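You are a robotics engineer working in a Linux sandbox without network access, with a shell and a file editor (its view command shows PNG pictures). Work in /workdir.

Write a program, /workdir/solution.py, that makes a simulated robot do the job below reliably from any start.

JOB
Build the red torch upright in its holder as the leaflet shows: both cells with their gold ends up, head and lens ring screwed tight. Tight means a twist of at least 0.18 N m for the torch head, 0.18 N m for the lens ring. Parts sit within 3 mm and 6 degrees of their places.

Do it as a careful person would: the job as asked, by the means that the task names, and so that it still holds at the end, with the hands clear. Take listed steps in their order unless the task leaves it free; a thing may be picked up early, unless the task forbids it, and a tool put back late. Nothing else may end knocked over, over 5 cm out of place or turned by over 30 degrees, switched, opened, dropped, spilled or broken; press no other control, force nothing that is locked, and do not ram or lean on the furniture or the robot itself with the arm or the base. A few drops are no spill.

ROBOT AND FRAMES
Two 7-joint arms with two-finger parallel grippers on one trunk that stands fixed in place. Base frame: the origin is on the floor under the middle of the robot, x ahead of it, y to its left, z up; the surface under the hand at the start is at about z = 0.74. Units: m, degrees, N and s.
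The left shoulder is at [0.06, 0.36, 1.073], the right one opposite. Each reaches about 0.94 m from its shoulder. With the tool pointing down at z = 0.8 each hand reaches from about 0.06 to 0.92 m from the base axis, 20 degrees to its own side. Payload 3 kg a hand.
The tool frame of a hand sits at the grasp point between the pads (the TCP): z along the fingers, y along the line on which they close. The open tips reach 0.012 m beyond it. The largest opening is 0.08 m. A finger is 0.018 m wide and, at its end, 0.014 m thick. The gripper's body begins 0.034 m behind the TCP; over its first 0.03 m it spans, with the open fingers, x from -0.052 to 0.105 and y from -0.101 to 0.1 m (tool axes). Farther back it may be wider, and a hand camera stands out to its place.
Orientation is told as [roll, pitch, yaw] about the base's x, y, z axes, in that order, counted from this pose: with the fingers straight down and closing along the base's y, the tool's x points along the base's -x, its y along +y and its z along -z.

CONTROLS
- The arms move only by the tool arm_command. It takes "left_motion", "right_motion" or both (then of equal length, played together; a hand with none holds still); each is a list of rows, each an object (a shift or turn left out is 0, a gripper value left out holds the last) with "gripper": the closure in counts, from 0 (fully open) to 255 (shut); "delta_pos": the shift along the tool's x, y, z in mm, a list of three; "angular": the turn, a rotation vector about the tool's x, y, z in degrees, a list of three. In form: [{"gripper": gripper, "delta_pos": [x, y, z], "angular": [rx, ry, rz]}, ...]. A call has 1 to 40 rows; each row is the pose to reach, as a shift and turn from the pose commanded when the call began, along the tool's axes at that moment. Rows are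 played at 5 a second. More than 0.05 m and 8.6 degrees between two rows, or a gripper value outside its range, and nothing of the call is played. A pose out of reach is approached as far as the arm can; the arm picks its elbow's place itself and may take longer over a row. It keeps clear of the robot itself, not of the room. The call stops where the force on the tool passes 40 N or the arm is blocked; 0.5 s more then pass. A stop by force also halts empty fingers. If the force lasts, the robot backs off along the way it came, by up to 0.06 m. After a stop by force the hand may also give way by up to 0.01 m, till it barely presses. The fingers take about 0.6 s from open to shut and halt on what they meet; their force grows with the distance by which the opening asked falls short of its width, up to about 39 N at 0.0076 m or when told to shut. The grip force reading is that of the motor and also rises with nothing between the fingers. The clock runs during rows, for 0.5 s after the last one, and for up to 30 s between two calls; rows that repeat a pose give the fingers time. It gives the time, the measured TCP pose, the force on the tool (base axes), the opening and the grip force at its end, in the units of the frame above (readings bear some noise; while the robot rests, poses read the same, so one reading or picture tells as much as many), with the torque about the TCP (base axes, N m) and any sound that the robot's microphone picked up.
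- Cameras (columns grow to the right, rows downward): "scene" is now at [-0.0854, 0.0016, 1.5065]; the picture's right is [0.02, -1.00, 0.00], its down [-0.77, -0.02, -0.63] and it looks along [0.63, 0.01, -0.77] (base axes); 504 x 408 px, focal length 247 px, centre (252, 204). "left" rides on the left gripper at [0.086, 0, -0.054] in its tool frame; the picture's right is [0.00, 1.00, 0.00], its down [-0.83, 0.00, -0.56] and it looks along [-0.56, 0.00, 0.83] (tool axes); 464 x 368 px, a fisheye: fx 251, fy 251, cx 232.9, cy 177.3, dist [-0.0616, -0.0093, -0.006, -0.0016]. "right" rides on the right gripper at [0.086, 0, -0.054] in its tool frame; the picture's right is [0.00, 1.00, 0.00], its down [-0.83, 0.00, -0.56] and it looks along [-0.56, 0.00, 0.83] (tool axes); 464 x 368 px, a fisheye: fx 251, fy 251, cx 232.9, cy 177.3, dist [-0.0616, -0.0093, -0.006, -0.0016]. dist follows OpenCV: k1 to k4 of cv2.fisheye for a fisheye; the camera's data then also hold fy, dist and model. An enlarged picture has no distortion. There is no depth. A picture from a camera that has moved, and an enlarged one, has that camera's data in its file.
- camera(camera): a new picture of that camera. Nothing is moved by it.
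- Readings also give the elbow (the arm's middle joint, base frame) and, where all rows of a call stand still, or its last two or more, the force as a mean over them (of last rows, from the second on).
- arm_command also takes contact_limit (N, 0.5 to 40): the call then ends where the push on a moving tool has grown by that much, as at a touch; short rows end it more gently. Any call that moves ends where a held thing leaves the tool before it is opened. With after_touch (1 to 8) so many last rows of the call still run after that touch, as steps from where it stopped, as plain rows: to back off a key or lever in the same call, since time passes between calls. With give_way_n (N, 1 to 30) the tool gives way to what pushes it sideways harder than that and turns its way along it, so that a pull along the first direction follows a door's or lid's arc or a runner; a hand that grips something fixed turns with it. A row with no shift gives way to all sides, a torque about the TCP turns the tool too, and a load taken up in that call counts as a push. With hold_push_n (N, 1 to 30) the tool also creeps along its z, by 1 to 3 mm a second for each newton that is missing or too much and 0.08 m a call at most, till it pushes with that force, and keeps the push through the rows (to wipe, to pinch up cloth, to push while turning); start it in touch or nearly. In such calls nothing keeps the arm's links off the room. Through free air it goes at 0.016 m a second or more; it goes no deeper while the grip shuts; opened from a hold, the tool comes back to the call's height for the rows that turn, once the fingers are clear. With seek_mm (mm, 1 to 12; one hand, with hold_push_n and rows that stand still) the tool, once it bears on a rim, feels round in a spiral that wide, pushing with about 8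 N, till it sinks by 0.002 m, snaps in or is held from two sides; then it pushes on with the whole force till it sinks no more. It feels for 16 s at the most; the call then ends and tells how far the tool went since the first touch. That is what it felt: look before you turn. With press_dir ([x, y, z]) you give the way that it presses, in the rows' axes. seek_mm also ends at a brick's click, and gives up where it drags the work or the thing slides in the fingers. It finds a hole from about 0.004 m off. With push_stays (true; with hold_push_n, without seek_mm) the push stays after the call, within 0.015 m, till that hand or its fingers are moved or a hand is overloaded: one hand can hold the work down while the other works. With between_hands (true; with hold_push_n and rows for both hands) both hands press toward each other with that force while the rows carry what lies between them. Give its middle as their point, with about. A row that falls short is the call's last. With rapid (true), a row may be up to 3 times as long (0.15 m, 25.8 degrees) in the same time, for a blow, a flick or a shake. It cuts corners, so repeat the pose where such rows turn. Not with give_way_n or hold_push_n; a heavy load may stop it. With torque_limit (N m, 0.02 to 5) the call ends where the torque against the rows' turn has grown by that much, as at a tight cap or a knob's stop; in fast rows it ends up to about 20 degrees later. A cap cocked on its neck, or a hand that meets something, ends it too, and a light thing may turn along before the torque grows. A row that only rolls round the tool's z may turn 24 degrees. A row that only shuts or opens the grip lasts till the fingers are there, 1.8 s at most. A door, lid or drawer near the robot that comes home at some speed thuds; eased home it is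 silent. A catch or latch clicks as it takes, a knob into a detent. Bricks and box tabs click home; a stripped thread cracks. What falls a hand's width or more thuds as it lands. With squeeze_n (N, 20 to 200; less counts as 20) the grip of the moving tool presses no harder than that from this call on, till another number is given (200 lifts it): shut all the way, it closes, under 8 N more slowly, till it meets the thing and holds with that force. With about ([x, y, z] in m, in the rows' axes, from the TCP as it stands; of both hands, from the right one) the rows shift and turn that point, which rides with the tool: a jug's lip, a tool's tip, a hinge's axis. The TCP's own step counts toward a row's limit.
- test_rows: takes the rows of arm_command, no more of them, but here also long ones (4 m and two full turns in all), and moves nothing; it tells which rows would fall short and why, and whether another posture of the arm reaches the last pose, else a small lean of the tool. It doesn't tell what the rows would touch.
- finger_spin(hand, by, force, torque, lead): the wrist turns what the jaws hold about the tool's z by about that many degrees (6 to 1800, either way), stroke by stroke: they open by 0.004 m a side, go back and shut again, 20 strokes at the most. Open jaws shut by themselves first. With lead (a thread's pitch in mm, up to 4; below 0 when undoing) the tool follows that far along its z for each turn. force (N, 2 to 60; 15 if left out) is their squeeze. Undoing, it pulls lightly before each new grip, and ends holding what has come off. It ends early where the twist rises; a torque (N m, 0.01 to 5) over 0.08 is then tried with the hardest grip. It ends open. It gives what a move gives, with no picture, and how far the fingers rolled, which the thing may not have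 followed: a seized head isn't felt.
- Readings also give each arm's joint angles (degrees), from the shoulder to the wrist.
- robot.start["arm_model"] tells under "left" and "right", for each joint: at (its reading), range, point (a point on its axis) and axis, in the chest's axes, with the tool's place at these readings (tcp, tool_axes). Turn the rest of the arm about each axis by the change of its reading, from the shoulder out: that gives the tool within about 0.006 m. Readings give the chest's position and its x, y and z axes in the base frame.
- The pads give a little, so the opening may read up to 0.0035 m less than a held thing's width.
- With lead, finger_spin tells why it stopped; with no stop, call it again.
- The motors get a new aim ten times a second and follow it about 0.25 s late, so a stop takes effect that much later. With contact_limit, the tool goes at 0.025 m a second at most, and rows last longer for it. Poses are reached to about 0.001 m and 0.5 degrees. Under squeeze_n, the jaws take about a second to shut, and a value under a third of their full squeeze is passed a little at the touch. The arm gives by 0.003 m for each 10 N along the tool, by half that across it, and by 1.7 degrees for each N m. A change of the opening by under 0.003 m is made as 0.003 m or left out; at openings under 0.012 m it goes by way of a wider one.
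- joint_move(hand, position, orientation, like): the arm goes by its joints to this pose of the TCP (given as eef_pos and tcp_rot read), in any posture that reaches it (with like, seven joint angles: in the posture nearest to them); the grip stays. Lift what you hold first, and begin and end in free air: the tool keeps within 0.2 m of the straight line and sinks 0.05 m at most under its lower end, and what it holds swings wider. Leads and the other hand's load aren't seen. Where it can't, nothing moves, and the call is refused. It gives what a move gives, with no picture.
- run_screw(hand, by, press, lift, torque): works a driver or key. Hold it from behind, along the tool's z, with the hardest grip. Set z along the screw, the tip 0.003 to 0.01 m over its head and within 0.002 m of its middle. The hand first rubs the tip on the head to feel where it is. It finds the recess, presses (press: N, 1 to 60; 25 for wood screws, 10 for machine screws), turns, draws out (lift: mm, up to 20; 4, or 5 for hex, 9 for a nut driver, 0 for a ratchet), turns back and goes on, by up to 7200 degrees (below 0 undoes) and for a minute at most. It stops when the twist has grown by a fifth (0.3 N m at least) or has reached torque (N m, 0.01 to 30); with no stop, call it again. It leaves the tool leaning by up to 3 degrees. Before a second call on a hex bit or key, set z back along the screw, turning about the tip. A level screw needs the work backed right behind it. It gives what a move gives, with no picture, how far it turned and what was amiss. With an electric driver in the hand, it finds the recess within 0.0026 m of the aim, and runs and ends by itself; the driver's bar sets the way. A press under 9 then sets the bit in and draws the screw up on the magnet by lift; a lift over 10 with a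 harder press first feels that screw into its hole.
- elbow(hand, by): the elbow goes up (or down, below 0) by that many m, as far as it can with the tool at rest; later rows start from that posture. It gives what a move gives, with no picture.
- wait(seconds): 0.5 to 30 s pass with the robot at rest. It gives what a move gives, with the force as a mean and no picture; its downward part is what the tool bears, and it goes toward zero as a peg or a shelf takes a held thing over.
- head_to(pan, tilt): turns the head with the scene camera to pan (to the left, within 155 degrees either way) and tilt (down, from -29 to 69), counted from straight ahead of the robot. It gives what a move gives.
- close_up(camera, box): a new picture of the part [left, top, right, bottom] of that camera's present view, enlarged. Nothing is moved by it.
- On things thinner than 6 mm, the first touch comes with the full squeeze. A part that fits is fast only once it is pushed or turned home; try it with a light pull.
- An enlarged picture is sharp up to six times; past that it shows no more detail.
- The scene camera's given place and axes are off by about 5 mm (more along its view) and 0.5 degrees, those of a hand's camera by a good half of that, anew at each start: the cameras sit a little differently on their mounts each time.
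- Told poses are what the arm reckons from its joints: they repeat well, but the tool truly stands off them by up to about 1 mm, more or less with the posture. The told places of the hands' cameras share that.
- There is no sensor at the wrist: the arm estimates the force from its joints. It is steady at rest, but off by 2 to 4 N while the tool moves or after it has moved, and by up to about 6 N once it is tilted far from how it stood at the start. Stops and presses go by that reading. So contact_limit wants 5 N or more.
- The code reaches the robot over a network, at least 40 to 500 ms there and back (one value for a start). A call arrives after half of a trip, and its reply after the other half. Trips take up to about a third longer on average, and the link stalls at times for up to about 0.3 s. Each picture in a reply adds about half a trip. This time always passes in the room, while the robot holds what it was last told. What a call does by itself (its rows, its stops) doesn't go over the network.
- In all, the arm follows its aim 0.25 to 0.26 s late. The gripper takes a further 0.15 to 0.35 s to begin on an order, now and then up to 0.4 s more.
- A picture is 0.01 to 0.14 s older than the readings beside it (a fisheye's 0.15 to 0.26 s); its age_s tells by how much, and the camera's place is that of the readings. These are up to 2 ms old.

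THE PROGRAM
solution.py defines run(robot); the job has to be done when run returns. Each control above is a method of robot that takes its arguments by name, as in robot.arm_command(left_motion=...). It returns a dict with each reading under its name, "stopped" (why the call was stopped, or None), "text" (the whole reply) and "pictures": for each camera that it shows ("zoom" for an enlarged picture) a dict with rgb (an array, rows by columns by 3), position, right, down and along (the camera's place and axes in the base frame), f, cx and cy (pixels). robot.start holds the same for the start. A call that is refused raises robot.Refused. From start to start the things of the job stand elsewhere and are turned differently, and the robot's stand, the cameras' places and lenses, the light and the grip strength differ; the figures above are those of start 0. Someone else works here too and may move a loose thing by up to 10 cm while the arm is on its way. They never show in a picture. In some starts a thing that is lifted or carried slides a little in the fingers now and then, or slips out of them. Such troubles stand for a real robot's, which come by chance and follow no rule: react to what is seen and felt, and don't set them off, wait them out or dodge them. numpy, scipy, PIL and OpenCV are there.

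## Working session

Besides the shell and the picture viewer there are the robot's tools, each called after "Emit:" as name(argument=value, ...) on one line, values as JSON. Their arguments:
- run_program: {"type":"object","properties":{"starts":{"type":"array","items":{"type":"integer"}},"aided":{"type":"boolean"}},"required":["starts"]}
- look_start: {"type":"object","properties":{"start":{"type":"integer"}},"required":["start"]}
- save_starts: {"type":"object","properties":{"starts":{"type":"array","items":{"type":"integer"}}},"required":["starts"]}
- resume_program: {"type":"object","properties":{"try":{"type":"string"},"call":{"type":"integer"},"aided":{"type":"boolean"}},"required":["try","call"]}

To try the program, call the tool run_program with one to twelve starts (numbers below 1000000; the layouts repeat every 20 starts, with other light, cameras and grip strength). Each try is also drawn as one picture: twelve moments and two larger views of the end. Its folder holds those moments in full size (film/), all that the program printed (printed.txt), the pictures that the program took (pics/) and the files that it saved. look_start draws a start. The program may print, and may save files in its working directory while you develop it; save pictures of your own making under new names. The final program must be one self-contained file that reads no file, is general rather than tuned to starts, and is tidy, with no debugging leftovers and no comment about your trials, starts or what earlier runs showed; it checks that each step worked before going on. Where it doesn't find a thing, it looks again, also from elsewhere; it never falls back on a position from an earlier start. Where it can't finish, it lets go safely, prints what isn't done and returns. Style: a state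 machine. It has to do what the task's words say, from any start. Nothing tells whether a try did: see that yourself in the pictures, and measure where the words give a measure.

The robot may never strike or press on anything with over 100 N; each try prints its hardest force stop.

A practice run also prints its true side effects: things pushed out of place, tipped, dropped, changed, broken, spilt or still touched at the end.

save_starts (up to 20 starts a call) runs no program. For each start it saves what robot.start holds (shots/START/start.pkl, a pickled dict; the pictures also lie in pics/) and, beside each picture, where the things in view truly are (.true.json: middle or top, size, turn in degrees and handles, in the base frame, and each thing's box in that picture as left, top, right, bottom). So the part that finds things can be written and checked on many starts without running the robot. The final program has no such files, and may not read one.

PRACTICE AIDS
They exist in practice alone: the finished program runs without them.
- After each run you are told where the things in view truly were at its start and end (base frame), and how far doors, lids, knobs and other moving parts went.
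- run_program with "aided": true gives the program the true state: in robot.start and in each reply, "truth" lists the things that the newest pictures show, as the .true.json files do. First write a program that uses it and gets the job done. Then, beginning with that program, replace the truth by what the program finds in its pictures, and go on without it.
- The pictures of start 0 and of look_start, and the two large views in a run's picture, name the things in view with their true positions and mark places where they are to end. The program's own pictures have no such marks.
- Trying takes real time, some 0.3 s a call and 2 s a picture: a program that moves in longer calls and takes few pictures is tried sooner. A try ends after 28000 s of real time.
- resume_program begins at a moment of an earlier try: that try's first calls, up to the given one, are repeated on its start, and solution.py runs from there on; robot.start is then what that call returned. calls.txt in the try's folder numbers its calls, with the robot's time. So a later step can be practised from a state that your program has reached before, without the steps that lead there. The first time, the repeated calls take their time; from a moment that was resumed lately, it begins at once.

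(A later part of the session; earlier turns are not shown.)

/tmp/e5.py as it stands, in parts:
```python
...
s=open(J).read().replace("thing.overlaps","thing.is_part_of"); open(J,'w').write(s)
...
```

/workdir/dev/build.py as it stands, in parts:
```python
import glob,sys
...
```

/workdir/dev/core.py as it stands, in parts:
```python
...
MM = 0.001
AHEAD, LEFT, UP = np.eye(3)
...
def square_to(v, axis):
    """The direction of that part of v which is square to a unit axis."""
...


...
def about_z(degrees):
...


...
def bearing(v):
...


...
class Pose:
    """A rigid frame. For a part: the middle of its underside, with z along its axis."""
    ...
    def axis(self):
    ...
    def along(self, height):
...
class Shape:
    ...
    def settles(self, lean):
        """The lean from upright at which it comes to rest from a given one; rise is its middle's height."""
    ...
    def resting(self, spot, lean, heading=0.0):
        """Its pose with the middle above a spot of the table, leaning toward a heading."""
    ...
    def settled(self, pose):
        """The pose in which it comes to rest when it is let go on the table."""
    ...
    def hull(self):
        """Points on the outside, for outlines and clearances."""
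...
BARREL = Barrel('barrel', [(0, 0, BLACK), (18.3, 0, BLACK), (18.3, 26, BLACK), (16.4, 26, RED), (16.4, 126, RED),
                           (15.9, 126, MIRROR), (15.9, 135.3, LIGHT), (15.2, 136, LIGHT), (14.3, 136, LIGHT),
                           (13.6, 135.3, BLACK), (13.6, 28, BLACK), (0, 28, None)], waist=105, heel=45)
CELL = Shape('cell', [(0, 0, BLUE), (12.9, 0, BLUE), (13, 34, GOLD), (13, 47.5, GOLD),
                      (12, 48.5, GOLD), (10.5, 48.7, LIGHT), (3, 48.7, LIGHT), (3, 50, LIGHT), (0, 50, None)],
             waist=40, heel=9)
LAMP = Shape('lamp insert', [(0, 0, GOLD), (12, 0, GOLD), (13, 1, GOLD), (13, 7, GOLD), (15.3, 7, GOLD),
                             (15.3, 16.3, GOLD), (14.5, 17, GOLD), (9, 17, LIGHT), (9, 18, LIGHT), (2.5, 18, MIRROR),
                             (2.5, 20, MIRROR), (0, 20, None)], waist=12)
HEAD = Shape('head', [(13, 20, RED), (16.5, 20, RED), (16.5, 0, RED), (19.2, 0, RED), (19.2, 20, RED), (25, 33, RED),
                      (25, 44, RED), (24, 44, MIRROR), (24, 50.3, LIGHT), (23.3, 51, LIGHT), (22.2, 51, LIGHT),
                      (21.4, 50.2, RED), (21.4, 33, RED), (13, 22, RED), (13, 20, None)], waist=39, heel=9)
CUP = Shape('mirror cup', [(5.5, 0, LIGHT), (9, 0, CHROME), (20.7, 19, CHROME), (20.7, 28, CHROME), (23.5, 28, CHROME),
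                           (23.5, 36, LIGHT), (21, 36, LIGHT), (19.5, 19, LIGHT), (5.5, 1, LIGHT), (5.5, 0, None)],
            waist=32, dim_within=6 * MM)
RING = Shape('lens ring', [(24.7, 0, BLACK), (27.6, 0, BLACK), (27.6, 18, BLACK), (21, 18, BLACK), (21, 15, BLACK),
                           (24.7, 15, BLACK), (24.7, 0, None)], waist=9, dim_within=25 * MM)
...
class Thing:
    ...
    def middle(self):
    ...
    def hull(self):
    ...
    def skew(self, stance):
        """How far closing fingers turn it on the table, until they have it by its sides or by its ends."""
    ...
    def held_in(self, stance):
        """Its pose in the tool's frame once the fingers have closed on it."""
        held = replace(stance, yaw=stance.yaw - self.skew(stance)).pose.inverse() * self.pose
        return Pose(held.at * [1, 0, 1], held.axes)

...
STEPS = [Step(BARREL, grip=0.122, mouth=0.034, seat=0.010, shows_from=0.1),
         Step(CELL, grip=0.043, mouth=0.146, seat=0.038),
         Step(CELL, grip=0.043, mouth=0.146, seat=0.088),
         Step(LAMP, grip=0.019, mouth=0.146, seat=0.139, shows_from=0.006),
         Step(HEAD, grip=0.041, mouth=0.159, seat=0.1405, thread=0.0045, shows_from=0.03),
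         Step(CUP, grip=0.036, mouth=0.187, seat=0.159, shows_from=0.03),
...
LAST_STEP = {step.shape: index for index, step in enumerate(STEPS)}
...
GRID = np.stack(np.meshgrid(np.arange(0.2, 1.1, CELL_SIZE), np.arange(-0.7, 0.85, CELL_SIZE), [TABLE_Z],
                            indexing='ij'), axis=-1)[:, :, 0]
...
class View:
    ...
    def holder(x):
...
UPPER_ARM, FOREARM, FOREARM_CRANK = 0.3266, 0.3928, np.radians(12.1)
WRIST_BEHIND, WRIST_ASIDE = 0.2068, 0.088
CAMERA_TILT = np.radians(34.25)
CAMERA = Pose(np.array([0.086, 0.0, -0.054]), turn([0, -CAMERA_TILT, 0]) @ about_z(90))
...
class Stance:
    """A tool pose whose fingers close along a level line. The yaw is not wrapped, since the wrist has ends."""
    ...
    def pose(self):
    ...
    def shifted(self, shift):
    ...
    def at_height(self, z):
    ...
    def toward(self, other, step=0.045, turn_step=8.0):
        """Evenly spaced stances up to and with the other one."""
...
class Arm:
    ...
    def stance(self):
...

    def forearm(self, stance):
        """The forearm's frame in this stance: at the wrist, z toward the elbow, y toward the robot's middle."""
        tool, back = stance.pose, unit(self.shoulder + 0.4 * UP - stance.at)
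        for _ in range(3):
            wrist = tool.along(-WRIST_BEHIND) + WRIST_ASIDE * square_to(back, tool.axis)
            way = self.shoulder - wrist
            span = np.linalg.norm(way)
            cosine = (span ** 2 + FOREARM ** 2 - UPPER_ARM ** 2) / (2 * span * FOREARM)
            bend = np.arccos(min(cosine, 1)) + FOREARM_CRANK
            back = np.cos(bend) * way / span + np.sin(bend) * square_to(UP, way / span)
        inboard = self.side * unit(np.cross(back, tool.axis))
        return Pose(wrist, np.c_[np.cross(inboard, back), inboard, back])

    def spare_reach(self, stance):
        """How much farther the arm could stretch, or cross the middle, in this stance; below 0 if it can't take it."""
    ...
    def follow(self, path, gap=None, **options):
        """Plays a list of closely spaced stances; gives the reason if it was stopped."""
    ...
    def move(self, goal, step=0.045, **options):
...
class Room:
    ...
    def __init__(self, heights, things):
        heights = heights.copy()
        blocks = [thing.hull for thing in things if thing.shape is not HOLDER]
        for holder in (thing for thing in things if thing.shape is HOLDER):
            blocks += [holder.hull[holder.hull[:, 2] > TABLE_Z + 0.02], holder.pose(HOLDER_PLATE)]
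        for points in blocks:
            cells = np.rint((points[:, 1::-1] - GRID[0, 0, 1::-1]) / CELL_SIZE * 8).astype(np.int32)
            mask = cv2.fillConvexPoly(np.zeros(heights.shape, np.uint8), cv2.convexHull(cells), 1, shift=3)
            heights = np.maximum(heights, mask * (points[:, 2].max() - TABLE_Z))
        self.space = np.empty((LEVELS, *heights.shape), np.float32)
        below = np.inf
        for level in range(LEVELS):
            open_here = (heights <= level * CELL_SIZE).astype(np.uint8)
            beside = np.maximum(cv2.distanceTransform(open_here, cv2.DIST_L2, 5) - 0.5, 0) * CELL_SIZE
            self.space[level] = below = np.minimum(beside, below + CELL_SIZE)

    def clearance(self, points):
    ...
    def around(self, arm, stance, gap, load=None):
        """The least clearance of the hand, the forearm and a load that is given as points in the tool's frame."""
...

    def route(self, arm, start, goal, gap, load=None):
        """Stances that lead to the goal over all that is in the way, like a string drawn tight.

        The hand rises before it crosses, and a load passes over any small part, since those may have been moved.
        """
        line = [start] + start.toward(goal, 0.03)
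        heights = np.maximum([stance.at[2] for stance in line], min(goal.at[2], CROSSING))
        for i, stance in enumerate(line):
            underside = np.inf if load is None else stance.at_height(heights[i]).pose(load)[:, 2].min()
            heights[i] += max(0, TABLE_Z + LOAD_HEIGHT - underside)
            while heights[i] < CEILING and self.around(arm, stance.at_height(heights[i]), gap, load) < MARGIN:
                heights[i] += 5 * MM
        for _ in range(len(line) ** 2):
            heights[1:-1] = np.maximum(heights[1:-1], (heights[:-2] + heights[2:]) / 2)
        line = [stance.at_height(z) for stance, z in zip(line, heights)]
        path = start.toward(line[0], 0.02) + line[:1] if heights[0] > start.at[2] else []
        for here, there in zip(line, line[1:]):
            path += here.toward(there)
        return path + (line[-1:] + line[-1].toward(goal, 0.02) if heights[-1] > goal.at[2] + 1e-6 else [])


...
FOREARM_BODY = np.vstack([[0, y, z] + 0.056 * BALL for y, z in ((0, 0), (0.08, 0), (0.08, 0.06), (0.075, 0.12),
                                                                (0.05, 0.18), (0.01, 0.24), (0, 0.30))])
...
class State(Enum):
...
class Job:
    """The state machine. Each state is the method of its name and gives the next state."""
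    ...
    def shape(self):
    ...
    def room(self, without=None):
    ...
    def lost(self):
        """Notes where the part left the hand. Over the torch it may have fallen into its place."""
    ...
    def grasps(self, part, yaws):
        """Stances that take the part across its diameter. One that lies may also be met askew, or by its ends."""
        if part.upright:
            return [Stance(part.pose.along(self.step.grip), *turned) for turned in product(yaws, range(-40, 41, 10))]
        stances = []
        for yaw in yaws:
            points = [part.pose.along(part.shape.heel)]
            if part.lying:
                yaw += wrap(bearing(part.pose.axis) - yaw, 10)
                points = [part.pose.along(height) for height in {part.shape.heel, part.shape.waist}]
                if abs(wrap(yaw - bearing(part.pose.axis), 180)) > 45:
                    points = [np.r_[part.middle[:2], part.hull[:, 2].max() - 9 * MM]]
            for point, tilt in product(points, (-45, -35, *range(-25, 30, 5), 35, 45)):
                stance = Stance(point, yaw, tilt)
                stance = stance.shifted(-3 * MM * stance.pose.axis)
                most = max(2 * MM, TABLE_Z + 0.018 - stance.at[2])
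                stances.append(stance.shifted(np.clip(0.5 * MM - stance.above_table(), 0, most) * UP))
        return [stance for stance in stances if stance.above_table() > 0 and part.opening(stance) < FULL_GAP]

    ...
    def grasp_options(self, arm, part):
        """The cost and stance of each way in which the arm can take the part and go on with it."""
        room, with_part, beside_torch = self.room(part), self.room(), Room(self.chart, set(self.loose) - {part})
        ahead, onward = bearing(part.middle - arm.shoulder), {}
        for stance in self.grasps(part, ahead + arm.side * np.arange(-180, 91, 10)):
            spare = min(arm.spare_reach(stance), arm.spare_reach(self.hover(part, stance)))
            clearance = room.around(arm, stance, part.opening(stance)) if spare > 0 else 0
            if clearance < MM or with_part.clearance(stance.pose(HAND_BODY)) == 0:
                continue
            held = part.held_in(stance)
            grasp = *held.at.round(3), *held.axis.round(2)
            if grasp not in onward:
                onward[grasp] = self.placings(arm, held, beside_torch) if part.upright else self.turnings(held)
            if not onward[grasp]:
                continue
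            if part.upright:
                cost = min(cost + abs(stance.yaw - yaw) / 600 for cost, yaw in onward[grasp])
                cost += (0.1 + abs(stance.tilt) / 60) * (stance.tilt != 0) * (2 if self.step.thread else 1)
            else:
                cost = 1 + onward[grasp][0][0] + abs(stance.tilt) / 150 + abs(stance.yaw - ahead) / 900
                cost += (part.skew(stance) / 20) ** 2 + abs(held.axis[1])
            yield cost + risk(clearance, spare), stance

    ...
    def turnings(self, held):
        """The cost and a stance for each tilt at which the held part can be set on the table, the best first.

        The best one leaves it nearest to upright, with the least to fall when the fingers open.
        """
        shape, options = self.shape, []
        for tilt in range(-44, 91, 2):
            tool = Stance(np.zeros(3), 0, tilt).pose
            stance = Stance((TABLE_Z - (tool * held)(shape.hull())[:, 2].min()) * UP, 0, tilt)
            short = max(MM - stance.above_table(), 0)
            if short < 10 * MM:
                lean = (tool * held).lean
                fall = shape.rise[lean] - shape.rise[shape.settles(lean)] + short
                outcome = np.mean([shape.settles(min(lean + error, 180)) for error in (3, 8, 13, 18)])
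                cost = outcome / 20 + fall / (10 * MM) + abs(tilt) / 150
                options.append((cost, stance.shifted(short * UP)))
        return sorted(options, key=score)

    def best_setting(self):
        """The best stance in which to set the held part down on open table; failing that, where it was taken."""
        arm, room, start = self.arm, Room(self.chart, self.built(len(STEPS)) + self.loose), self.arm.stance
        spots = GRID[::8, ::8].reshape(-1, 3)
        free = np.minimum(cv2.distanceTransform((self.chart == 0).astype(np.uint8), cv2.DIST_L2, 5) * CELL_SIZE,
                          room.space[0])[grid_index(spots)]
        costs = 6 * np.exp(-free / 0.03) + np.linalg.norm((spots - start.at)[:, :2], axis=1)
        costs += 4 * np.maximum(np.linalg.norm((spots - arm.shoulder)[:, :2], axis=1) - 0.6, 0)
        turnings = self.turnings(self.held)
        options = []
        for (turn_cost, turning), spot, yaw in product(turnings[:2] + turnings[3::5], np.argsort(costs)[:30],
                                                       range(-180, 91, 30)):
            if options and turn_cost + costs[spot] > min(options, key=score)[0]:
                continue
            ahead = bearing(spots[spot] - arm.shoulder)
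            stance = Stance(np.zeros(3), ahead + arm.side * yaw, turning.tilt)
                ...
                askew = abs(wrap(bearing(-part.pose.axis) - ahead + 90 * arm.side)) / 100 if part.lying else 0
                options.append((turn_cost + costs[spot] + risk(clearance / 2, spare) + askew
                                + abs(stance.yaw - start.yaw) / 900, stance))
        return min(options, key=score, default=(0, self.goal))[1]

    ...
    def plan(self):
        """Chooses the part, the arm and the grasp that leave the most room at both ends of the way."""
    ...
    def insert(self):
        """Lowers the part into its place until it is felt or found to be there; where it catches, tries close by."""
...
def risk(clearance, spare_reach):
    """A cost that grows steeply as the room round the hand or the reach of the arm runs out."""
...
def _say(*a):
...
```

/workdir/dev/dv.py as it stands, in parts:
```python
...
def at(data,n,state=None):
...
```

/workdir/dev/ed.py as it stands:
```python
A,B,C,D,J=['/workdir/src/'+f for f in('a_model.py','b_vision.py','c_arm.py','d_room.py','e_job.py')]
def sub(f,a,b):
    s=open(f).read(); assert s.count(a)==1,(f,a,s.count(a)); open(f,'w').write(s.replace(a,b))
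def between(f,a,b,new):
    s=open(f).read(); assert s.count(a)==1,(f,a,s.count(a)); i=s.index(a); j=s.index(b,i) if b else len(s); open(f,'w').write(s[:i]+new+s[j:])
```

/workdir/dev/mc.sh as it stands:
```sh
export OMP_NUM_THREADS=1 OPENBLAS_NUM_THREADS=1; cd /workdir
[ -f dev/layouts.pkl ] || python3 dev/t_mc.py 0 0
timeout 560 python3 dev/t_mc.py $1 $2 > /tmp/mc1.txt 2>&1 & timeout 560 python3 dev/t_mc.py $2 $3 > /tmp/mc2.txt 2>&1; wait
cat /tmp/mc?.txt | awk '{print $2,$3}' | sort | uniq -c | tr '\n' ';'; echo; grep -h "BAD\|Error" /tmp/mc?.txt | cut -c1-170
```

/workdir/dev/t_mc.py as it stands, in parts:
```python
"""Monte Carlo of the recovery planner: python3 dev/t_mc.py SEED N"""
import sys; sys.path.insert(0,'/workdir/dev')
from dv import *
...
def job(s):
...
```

```bash
cd /workdir && cp -r src src_023 && cat > /tmp/e.py <<'E'
import sys; sys.path.insert(0,'/workdir/dev')
from ed import *
sub(A,"        return Pose(held.at * [1, 0, 1], held.axes)","        return Pose(held.at - held.along(self.shape.height / 2) * LEFT, held.axes)")
sub(C,'''    def forearm(self, stance):
        """The forearm's frame in this stance: at the wrist, z toward the elbow, y toward the robot's middle."""
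''','''    def forearm(self, stance, sway=0.0):
        """The forearm's frame in this stance: at the wrist, z toward the elbow, y toward the robot's middle.

        The elbow is at its highest, or swung outward from there by the slope sway.
        """
''')
sub(C,"square_to(UP, way / span)","square_to(UP + sway * self.side * LEFT, way / span)")
sub(C,"WRIST_BEHIND, WRIST_ASIDE = 0.2068, 0.088\n","WRIST_BEHIND, WRIST_ASIDE, ELBOW_RADIUS = 0.2068, 0.088, 0.12\n")
sub(D,"        heights = heights.copy()\n","        self.wall = GRID[0, np.isinf(heights[0]).argmax(), 1]\n")
sub(D,"    def route(self",'''    def elbow_risk(self, arm, stance):
        """A cost for the room that the arm lacks if its elbow swings out, as it may when the hand is tilted."""
        forearm = arm.forearm(stance, min(abs(stance.tilt) / 50, 0.4))
        into_wall = max(forearm.along(FOREARM)[1] + ELBOW_RADIUS - self.wall, 0)
        return np.exp(-self.clearance(forearm(FOREARM_BODY)) / 0.01) + into_wall / 0.05

    def route(self''')
sub(J,"            points = [part.pose.along(part.shape.heel)]\n","            points = [part.pose.along(part.shape.heel) + shift * about_z(yaw) @ AHEAD for shift in (0, -6 * MM)]\n")
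sub(J,"cost += (part.skew(stance) / 20) ** 2 + abs(held.axis[1])\n","cost += (part.skew(stance) / 20) ** 2 + abs(held.axis[1]) + room.elbow_risk(arm, stance)\n")
sub(J,"""                outcome = np.mean([shape.settles(min(lean + error, 180)) for error in (3, 8, 13, 18)])
""","""                worst = lean + int(1.5 * short / MM) + np.arange(2, 20, 2)
                outcome = np.mean([shape.settles(error) for error in np.minimum(worst, 180)])
""")
sub(J,"""                options.append((turn_cost + costs[spot] + risk(clearance / 2, spare) + askew
                                + abs(stance.yaw - start.yaw) / 900, stance))
""","""                cost = turn_cost + costs[spot] + askew + abs(stance.yaw - start.yaw) / 900
                options.append((cost + risk(clearance / 2, spare) + room.elbow_risk(arm, stance), stance))
""")
E
python3 /tmp/e.py && python3 dev/build.py && cat > /tmp/t5.py <<'E'
import sys; sys.argv=['x','0','0']; sys.path.insert(0,'/workdir/dev')
from t_mc import *
j=job(4)
for sh in (RING,CUP,HEAD,LAMP,CELL,BARREL):
  for lean in sh.rests[1:]:
    j=job(4); j.index=LAST_STEP[sh]; j.step=STEPS[j.index]
    j.loose=[Thing(sh,sh.resting(j.holder.at+[0,-.16,0],lean,40))]
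    out=[]
    for k in range(3):
        if j.plan() is not State.APPROACH: out.append('NO'); break
        a,p,g=j.arm,j.part,j.goal
        if p.upright: break
        a.fake=g; j.held=p.held_in(g); s=j.best_setting(); q=s.pose*j.held
        out.append(f'{p.pose.lean} t{g.tilt:.0f} z{(g.at[2]-.74)*1e3:.0f} off{((g.at-p.middle)@about_z(g.yaw))[0]*1e3:.0f} -> t{s.tilt:.0f} lean{q.lean} gap{(q(sh.hull())[:,2].min()-.74)*1e3:.1f}')
        j.loose=[Thing(sh,sh.settled(q))]; j.held=None; a.fake=s
    print(sh.name,' | '.join(out))
E
python3 /tmp/t5.py
```

```text
lens ring 90 t5 z31 off0 -> t-32 lean53 gap-0.0
lens ring 180 t-25 z17 off-7 -> t62 lean93 gap0.0 | 90 t35 z30 off2 -> t-14 lean41 gap0.0
mirror cup 58 t25 z27 off12 -> t-32 lean1 gap0.0
mirror cup 180 t-25 z17 off-7 -> t60 lean95 gap0.2 | 58 t25 z27 off13 -> t-32 lean1 gap0.0
head 80 t35 z28 off15 -> t-38 lean7 gap0.0
head 180 t-35 z44 off-8 -> t58 lean87 gap0.0 | 80 t25 z28 off15 -> t-38 lean17 gap0.0
lamp insert 69 t10 z19 off2 -> t-26 lean33 gap0.0
lamp insert 90 t35 z18 off4 -> t-26 lean29 gap0.0
lamp insert 180 t-25 z17 off-7 -> t54 lean101 gap1.0 | 90 t35 z18 off4 -> t-20 lean35 gap0.0
cell 90 t-25 z17 off-14 -> t64 lean1 gap0.0
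cell 171 t-35 z43 off-6 -> t48 lean90 gap0.0 | 90 t-25 z17 off-15 -> t64 lean1 gap0.0
cell 180 t-35 z43 off-8 -> t50 lean95 gap0.0 | 90 t-20 z17 off-14 -> t68 lean2 gap0.0
barrel 91 t-25 z21 off19 -> t66 lean0 gap0.0
barrel NO
```

```bash
cd /workdir && cat > /tmp/t6.py <<'E'
import sys; sys.argv=['x','0','0']; sys.path.insert(0,'/workdir/dev')
from t_mc import *
sh=RING
for L_,rel in ((4,[0,-.16,0]),(3,[0.05,-.14,0]),(8,[0,.16,0]),(9,[-.1,-.1,0]),(1,[.1,.2,0])):
    j=job(L_); j.index=LAST_STEP[sh]; j.step=STEPS[j.index]
    j.loose=[Thing(sh,sh.resting(j.holder.at+rel,180,40))]
    for k in range(2):
        j.plan(); a,p,g=j.arm,j.part,j.goal
        o=sorted(j.grasp_options(a,p),key=score); seen=set()
        for c,s in o:
            if round(s.yaw/60) in seen or len(seen)>2 or not k: continue
            seen.add(round(s.yaw/60)); t=j.turnings(p.held_in(s))[0]
            print('    ',round(c,2),round(s.yaw),s.tilt,'turn',round(t[0],2),t[1].tilt,'elbow',round(j.room(p).elbow_risk(a,s),2))
        a.fake=g; j.held=p.held_in(g); j.loose=[]; s=j.best_setting(); q=s.pose*j.held
        print(a.hand,f'{p.pose.lean} yaw{g.yaw:.0f} t{g.tilt:.0f} -> {(s.at-j.holder.at).round(2)} yaw{s.yaw:.0f} t{s.tilt:.0f} lean{q.lean} gap{(q(sh.hull())[:,2].min()-.74)*1e3:.1f}')
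        j.loose=[Thing(sh,sh.settled(q))]; j.held=None; a.fake=s
E
python3 /tmp/t6.py
```

```text
right 180 yaw94 t-25 -> [-0.13 -0.18  0.04] yaw105 t62 lean93 gap0.0
     2.71 -75 35 turn 1.34 -28 elbow 0.0
     3.28 105 10 turn 2.07 54 elbow 0.0
     4.23 85 10 turn 2.07 54 elbow 0.0
right 90 yaw-75 t35 -> [-0.13 -0.15  0.02] yaw139 t-28 lean27 gap0.0
right 180 yaw58 t-25 -> [-0.15 -0.19  0.04] yaw108 t64 lean91 gap1.1
     2.9 -72 25 turn 1.62 -30 elbow 0.0
     3.37 108 15 turn 2.15 56 elbow 0.0
     4.34 88 15 turn 2.15 56 elbow 0.0
right 90 yaw-72 t25 -> [-0.06 -0.2   0.03] yaw195 t-30 lean35 gap-0.0
left 180 yaw-63 t-25 -> [-0.07  0.26  0.04] yaw-106 t62 lean93 gap0.0
     2.62 -106 -15 turn 1.42 50 elbow 0.0
     3.09 74 15 turn 1.89 -30 elbow 0.0
     3.59 -86 -15 turn 1.42 50 elbow 0.0
left 90 yaw-106 t-15 -> [-0.06  0.27  0.02] yaw-106 t50 lean25 gap0.0
left 180 yaw-12 t-25 -> [-0.06  0.26  0.04] yaw-110 t64 lean91 gap1.2
     2.62 -110 -15 turn 1.42 50 elbow 0.0
     3.03 70 35 turn 1.34 -28 elbow 0.35
     3.38 -90 -25 turn 1.11 48 elbow 0.0
left 90 yaw-110 t-15 -> [-0.06  0.27  0.02] yaw-110 t50 lean25 gap0.0
left 180 yaw25 t-25 -> [0.02 0.37 0.04] yaw-90 t64 lean91 gap1.3
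     2.62 -90 -15 turn 1.42 50 elbow 0.0
     2.86 -80 -15 turn 1.42 50 elbow 0.01
     3.09 90 15 turn 1.89 -30 elbow 0.0
left 90 yaw-90 t-15 -> [0.02 0.38 0.02] yaw-90 t50 lean25 gap0.0
```

```bash
cd /workdir && cat dev/x_drop.py dev/x_log.py dev/build.py; bash dev/mc.sh 0 50 100
```

```text
_carry=Job.carry; _D={}
def _dropping(self):
    if 'rng' not in _D:
        _D['rng']=rng=np.random.default_rng(int(self.robot.start['pictures']['left']['rgb'].sum()))
        _D['which']=set(rng.choice([0,1,2,4,5,6],3,replace=False,p=[.1,.1,.1,.25,.2,.25]).tolist()); _say('DROPS',_D['which'])
    rng=_D['rng']
    if self.index not in _D['which']: return _carry(self)
    _D['which'].discard(self.index); arm=self.arm; s=arm.stance
    h=rng.uniform(.04,.07); t=rng.uniform(15,45)*rng.choice([-1,1])
    if self.shape is RING: h,t=.07,rng.uniform(70,88)
    if self.shape is BARREL: h=.03
    ahead=bearing(s.at-arm.shoulder); room=self.room()
    for goal in (Stance(s.at+h*UP,ahead-90*arm.side,t),Stance(s.at+h*UP,s.yaw,t),Stance(s.at+h*UP,s.yaw,-t),Stance(s.at+.13*UP,s.yaw,s.tilt)):
        if all(room.around(arm,b.at_height(goal.at[2]),self.opening)>5*MM and arm.spare_reach(b)>0 for b in s.toward(goal)): break
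    s=s.at_height(goal.at[2]); arm.move(s)
    arm.follow(s.toward(goal.at_height(goal.at[2]),0.01))
    _say(f'DROP {self.shape.name} h {h:.3f} tilt {goal.tilt:.0f}')
    r=self.lost(); arm.move(arm.stance.shifted(.06*UP))
    return r
Job.carry=_dropping
_search=Job.search
def _searching(self):
    r=_search(self)
    _say('   truth',[(t['name'][-6:],np.round(t['centre'],3).tolist(),round(t.get('tilt') or 0)) for t in CTX['truth'] or [] if self.shape.name in t['name']])
    return r
Job.search=_searching


import pickle,sys,os,io,json
np.set_printoptions(precision=4,suppress=True,linewidth=200)
LOG=[];REC=[];SNAP=[];CTX={'state':'','job':None,'truth':None,'out':None}
RESUME=None
def _say(*a):
    print(*a,file=CTX['out'] or sys.stdout,flush=True)
class _P(pickle.Pickler):
    def persistent_id(s,o):
        if isinstance(o,Shape): return next(k for k,v in globals().items() if v is o)
        if isinstance(o,Spy): return 'ROBOT'
        if isinstance(o,type) and o.__name__ in globals() and globals()[o.__name__] is o: return o.__name__
def _dump(o):
    b=io.BytesIO(); _P(b).dump(o); return b.getvalue()
def _load(b,robot):
    class U(pickle.Unpickler):
        def persistent_load(s,k): return robot if k=='ROBOT' else globals()[k]
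    return U(io.BytesIO(b)).load()
class Spy:
    def __init__(s,r): s.r=r; s.start=r.start; s.Refused=r.Refused; s.t=r.start.get('time',0); s.n=0
    def __getattr__(s,name):
        f=getattr(s.r,name)
        def g(**kw):
            r=f(**kw); s.n+=1; s.t=r.get('time',s.t); CTX['truth']=r.get('truth'); REC.append((s.n,name,kw,r))
            ex=[l for l in r['text'].split('\n') if not l.startswith(('left_','right_','chest','head pan','time:','left joints','right joints','stops so far'))]
            if name not in('camera','close_up','test_rows') and ex:
                t=' | '.join(ex).replace('the force on the tool changed by as much as was asked','TOUCH').replace("; the commanded pose now lies on the row's line, as far along as the tool got",'')
                h=CTX['job'].arm.hand
                _say(f"   [{s.n} {s.t:.0f}s {name}] {t[:300]} p{r[h+'_eef_pos']} F{r[h+'_ft_force']}")
            return r
        return g
def _save():
    if CTX['out']: pickle.dump(dict(log=LOG,rec=REC,snap=SNAP,start=CTX['job'].robot.start),open('log.pkl','wb'))
def _hook():
    oldview=Arm.view
    def view(self,picture):
        v=oldview(self,picture); j=CTX['job']
        LOG.append(dict(hand=self.hand,pic=picture,reply={k:x for k,x in self.reply.items() if k not in('pictures','arm_model','truth','text')},
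            truth=CTX['truth'],state=CTX['state'],index=j.index,mount=self.mount,colour=self.table_colour,n=j.robot.n,hidden=np.packbits(v.hidden),
            holder=self.holder and (self.holder.at,self.holder.axes),held=j.held and (j.held.at,j.held.axes),
            part=j.part and (j.part.pose.at,j.part.pose.axes)))
        return v
    Arm.view=view
    oldstock=Job.look_around
    def take_stock(self,*a,**k):
        before=list(self.loose); r=oldstock(self,*a,**k)
        f=lambda ts:[f'{t.shape.name} {t.middle.round(3)}' for t in ts]
        if set(before)!=set(self.loose) and before: _say('   stock -',f(t for t in before if t not in self.loose),'+',f(t for t in self.loose if t not in before))
        return r
    Job.look_around=take_stock
    for st in State:
        if st is State.END: continue
        def mk(st,old):
            def f(self):
                CTX['state']=st.name
                if CTX['out'] and st.name not in('SURVEY','CALIBRATE'): SNAP.append((self.robot.n,st.name,_dump({k:v for k,v in vars(self).items() if k!='views'})))
                nxt=old(self); a=self.arm; x=''
                if st is State.CALIBRATE: x=' '.join(f'{b.hand[0]} {(b.mount[:3]*1e3).round(1)} {b.holder and b.holder.at}' for b in self.arms)+f' missing {[s.name for s in self.missing()]}'
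                if st is State.PLAN and nxt is State.APPROACH: x=f'{self.step.shape.name} {a.hand} at {self.goal.at} yaw {self.goal.yaw:.0f} tilt {self.goal.tilt:.0f} clear {self.room(self.part).around(a,self.goal,self.opening)*1e3:.0f} spare {a.spare_reach(self.goal)*1e3:.0f}'
                if st is State.GRASP and self.held is not None: x=f'gap {a.gap} held {(self.held.at*1e3).round(1)} ax {np.degrees(self.held.axis[:2]).round(1)} share {self.last_fit[0]:.2f}'
                x+=CTX.pop('note','')
                if x or nxt.name not in('GRASP','INSERT','CHECK','PLAN') or (st,nxt)==(State.APPROACH,State.PLAN): _say(f'{self.robot.n} {self.robot.t:.0f}s {st.name}->{nxt.name} {x}')
                return nxt
            return f
        setattr(Job,st.name.lower(),mk(st,getattr(Job,st.name.lower())))
_hook()
def note(*a): CTX['note']=CTX.get('note','')+' '+' '.join(map(str,a))
def restore(robot,data,n,state=None):
    k=next(i for i,s in enumerate(data['snap']) if s[0]==n and state in(None,s[1]))
    spy=Spy(robot); spy.start=data['start']; spy.n=n
    j=Job(spy); CTX['job']=j; vars(j).update(_load(data['snap'][k][2],spy))
    return j,State[data['snap'][k][1]]
def run(robot):
    CTX['out']=open('dbg.txt','w')
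    if RESUME:
        j,state=restore(robot,pickle.load(open(f'/workdir/runs/{RESUME[0]}/log.pkl','rb')),*RESUME[1:])
    else:
        j,state=Job(Spy(robot)),State.SURVEY; CTX['job']=j
    try: j.run(state)
    finally: _save()
import glob,sys
src=''.join(open(f).read() for f in sorted(glob.glob('/workdir/src/[a-z]_*.py')))
tail=open('/workdir/dev/x_log.py').read()
open('/workdir/dev/core.py','w').write(src+tail)
a=sys.argv[1:]
if a==['final']:
    open('/workdir/solution.py','w').write(''.join(l for l in src.splitlines(True) if not l.lstrip().startswith('note(')))
elif a and a[0]=='resume':
    open('/workdir/solution.py','w').write(src+tail.replace('RESUME=None',f'RESUME={(a[1],int(a[2]),*a[3:])!r}'))
elif a:
    open('/workdir/solution.py','w').write(src+tail+''.join(open(f'/workdir/dev/{t}.py').read() for t in a if t!='x_log'))
      1 BAD 2;     17 ok 1;     61 ok 2;     19 ok 3;      2 ok 4;
34 BAD 2 L14 i0 rel[15. 19.] 6s *lamp0 l0/0>0/0 | NOROOM barr
```

```bash
cd /workdir && cat > dev/x_over.py <<'E'

_carry=Job.carry; _D={}
def _dropping(self):
    if 'rng' not in _D:
        _D['rng']=rng=np.random.default_rng(int(self.robot.start['pictures']['left']['rgb'].sum()))
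        _D['over']=set(rng.choice([0,1,2,3,4,5,6],3,replace=False).tolist()); _D['ring']=True; _say('DROPS',_D['over'])
    rng=_D['rng']; arm=self.arm; s=arm.stance
    if self.shape is RING and _D['ring']:
        _D['ring']=False; ahead=bearing(s.at-arm.shoulder); room=self.room(); t=84; h=.07
        for goal in (Stance(s.at+h*UP,ahead-90*arm.side,t),Stance(s.at+h*UP,s.yaw,t),Stance(s.at+.13*UP,s.yaw,s.tilt)):
            if all(room.around(arm,b.at_height(goal.at[2]),self.opening)>15*MM and arm.spare_reach(b)>0 for b in s.toward(goal)) and room.elbow_risk(arm,goal)<.3: break
        s=s.at_height(goal.at[2]); arm.move(s); arm.follow(s.toward(goal,0.01))
        _say(f'DROP {self.shape.name} h {h:.3f} tilt {goal.tilt:.0f}')
        r=self.lost(); arm.move(arm.stance.shifted(.06*UP)); return r
    r=_carry(self)
    if r is State.INSERT and self.index in _D['over']:
        _D['over'].discard(self.index); d=np.r_[rng.normal(0,1.5*MM,2),-rng.uniform(0,.02)]
        arm.move(arm.stance.shifted(d)); _say(f'DROP {self.shape.name} OVER {(d*1e3).round()}')
        return self.lost()
    return r
Job.carry=_dropping
_search=Job.search
def _searching(self):
    r=_search(self)
    _say('   truth',[(t['name'][-6:],np.round(t['centre'],3).tolist(),round(t.get('tilt') or 0)) for t in CTX['truth'] or [] if self.shape.name in t['name']])
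    return r
Job.search=_searching
E
python3 dev/build.py x_over
```

```text
(no output)
```

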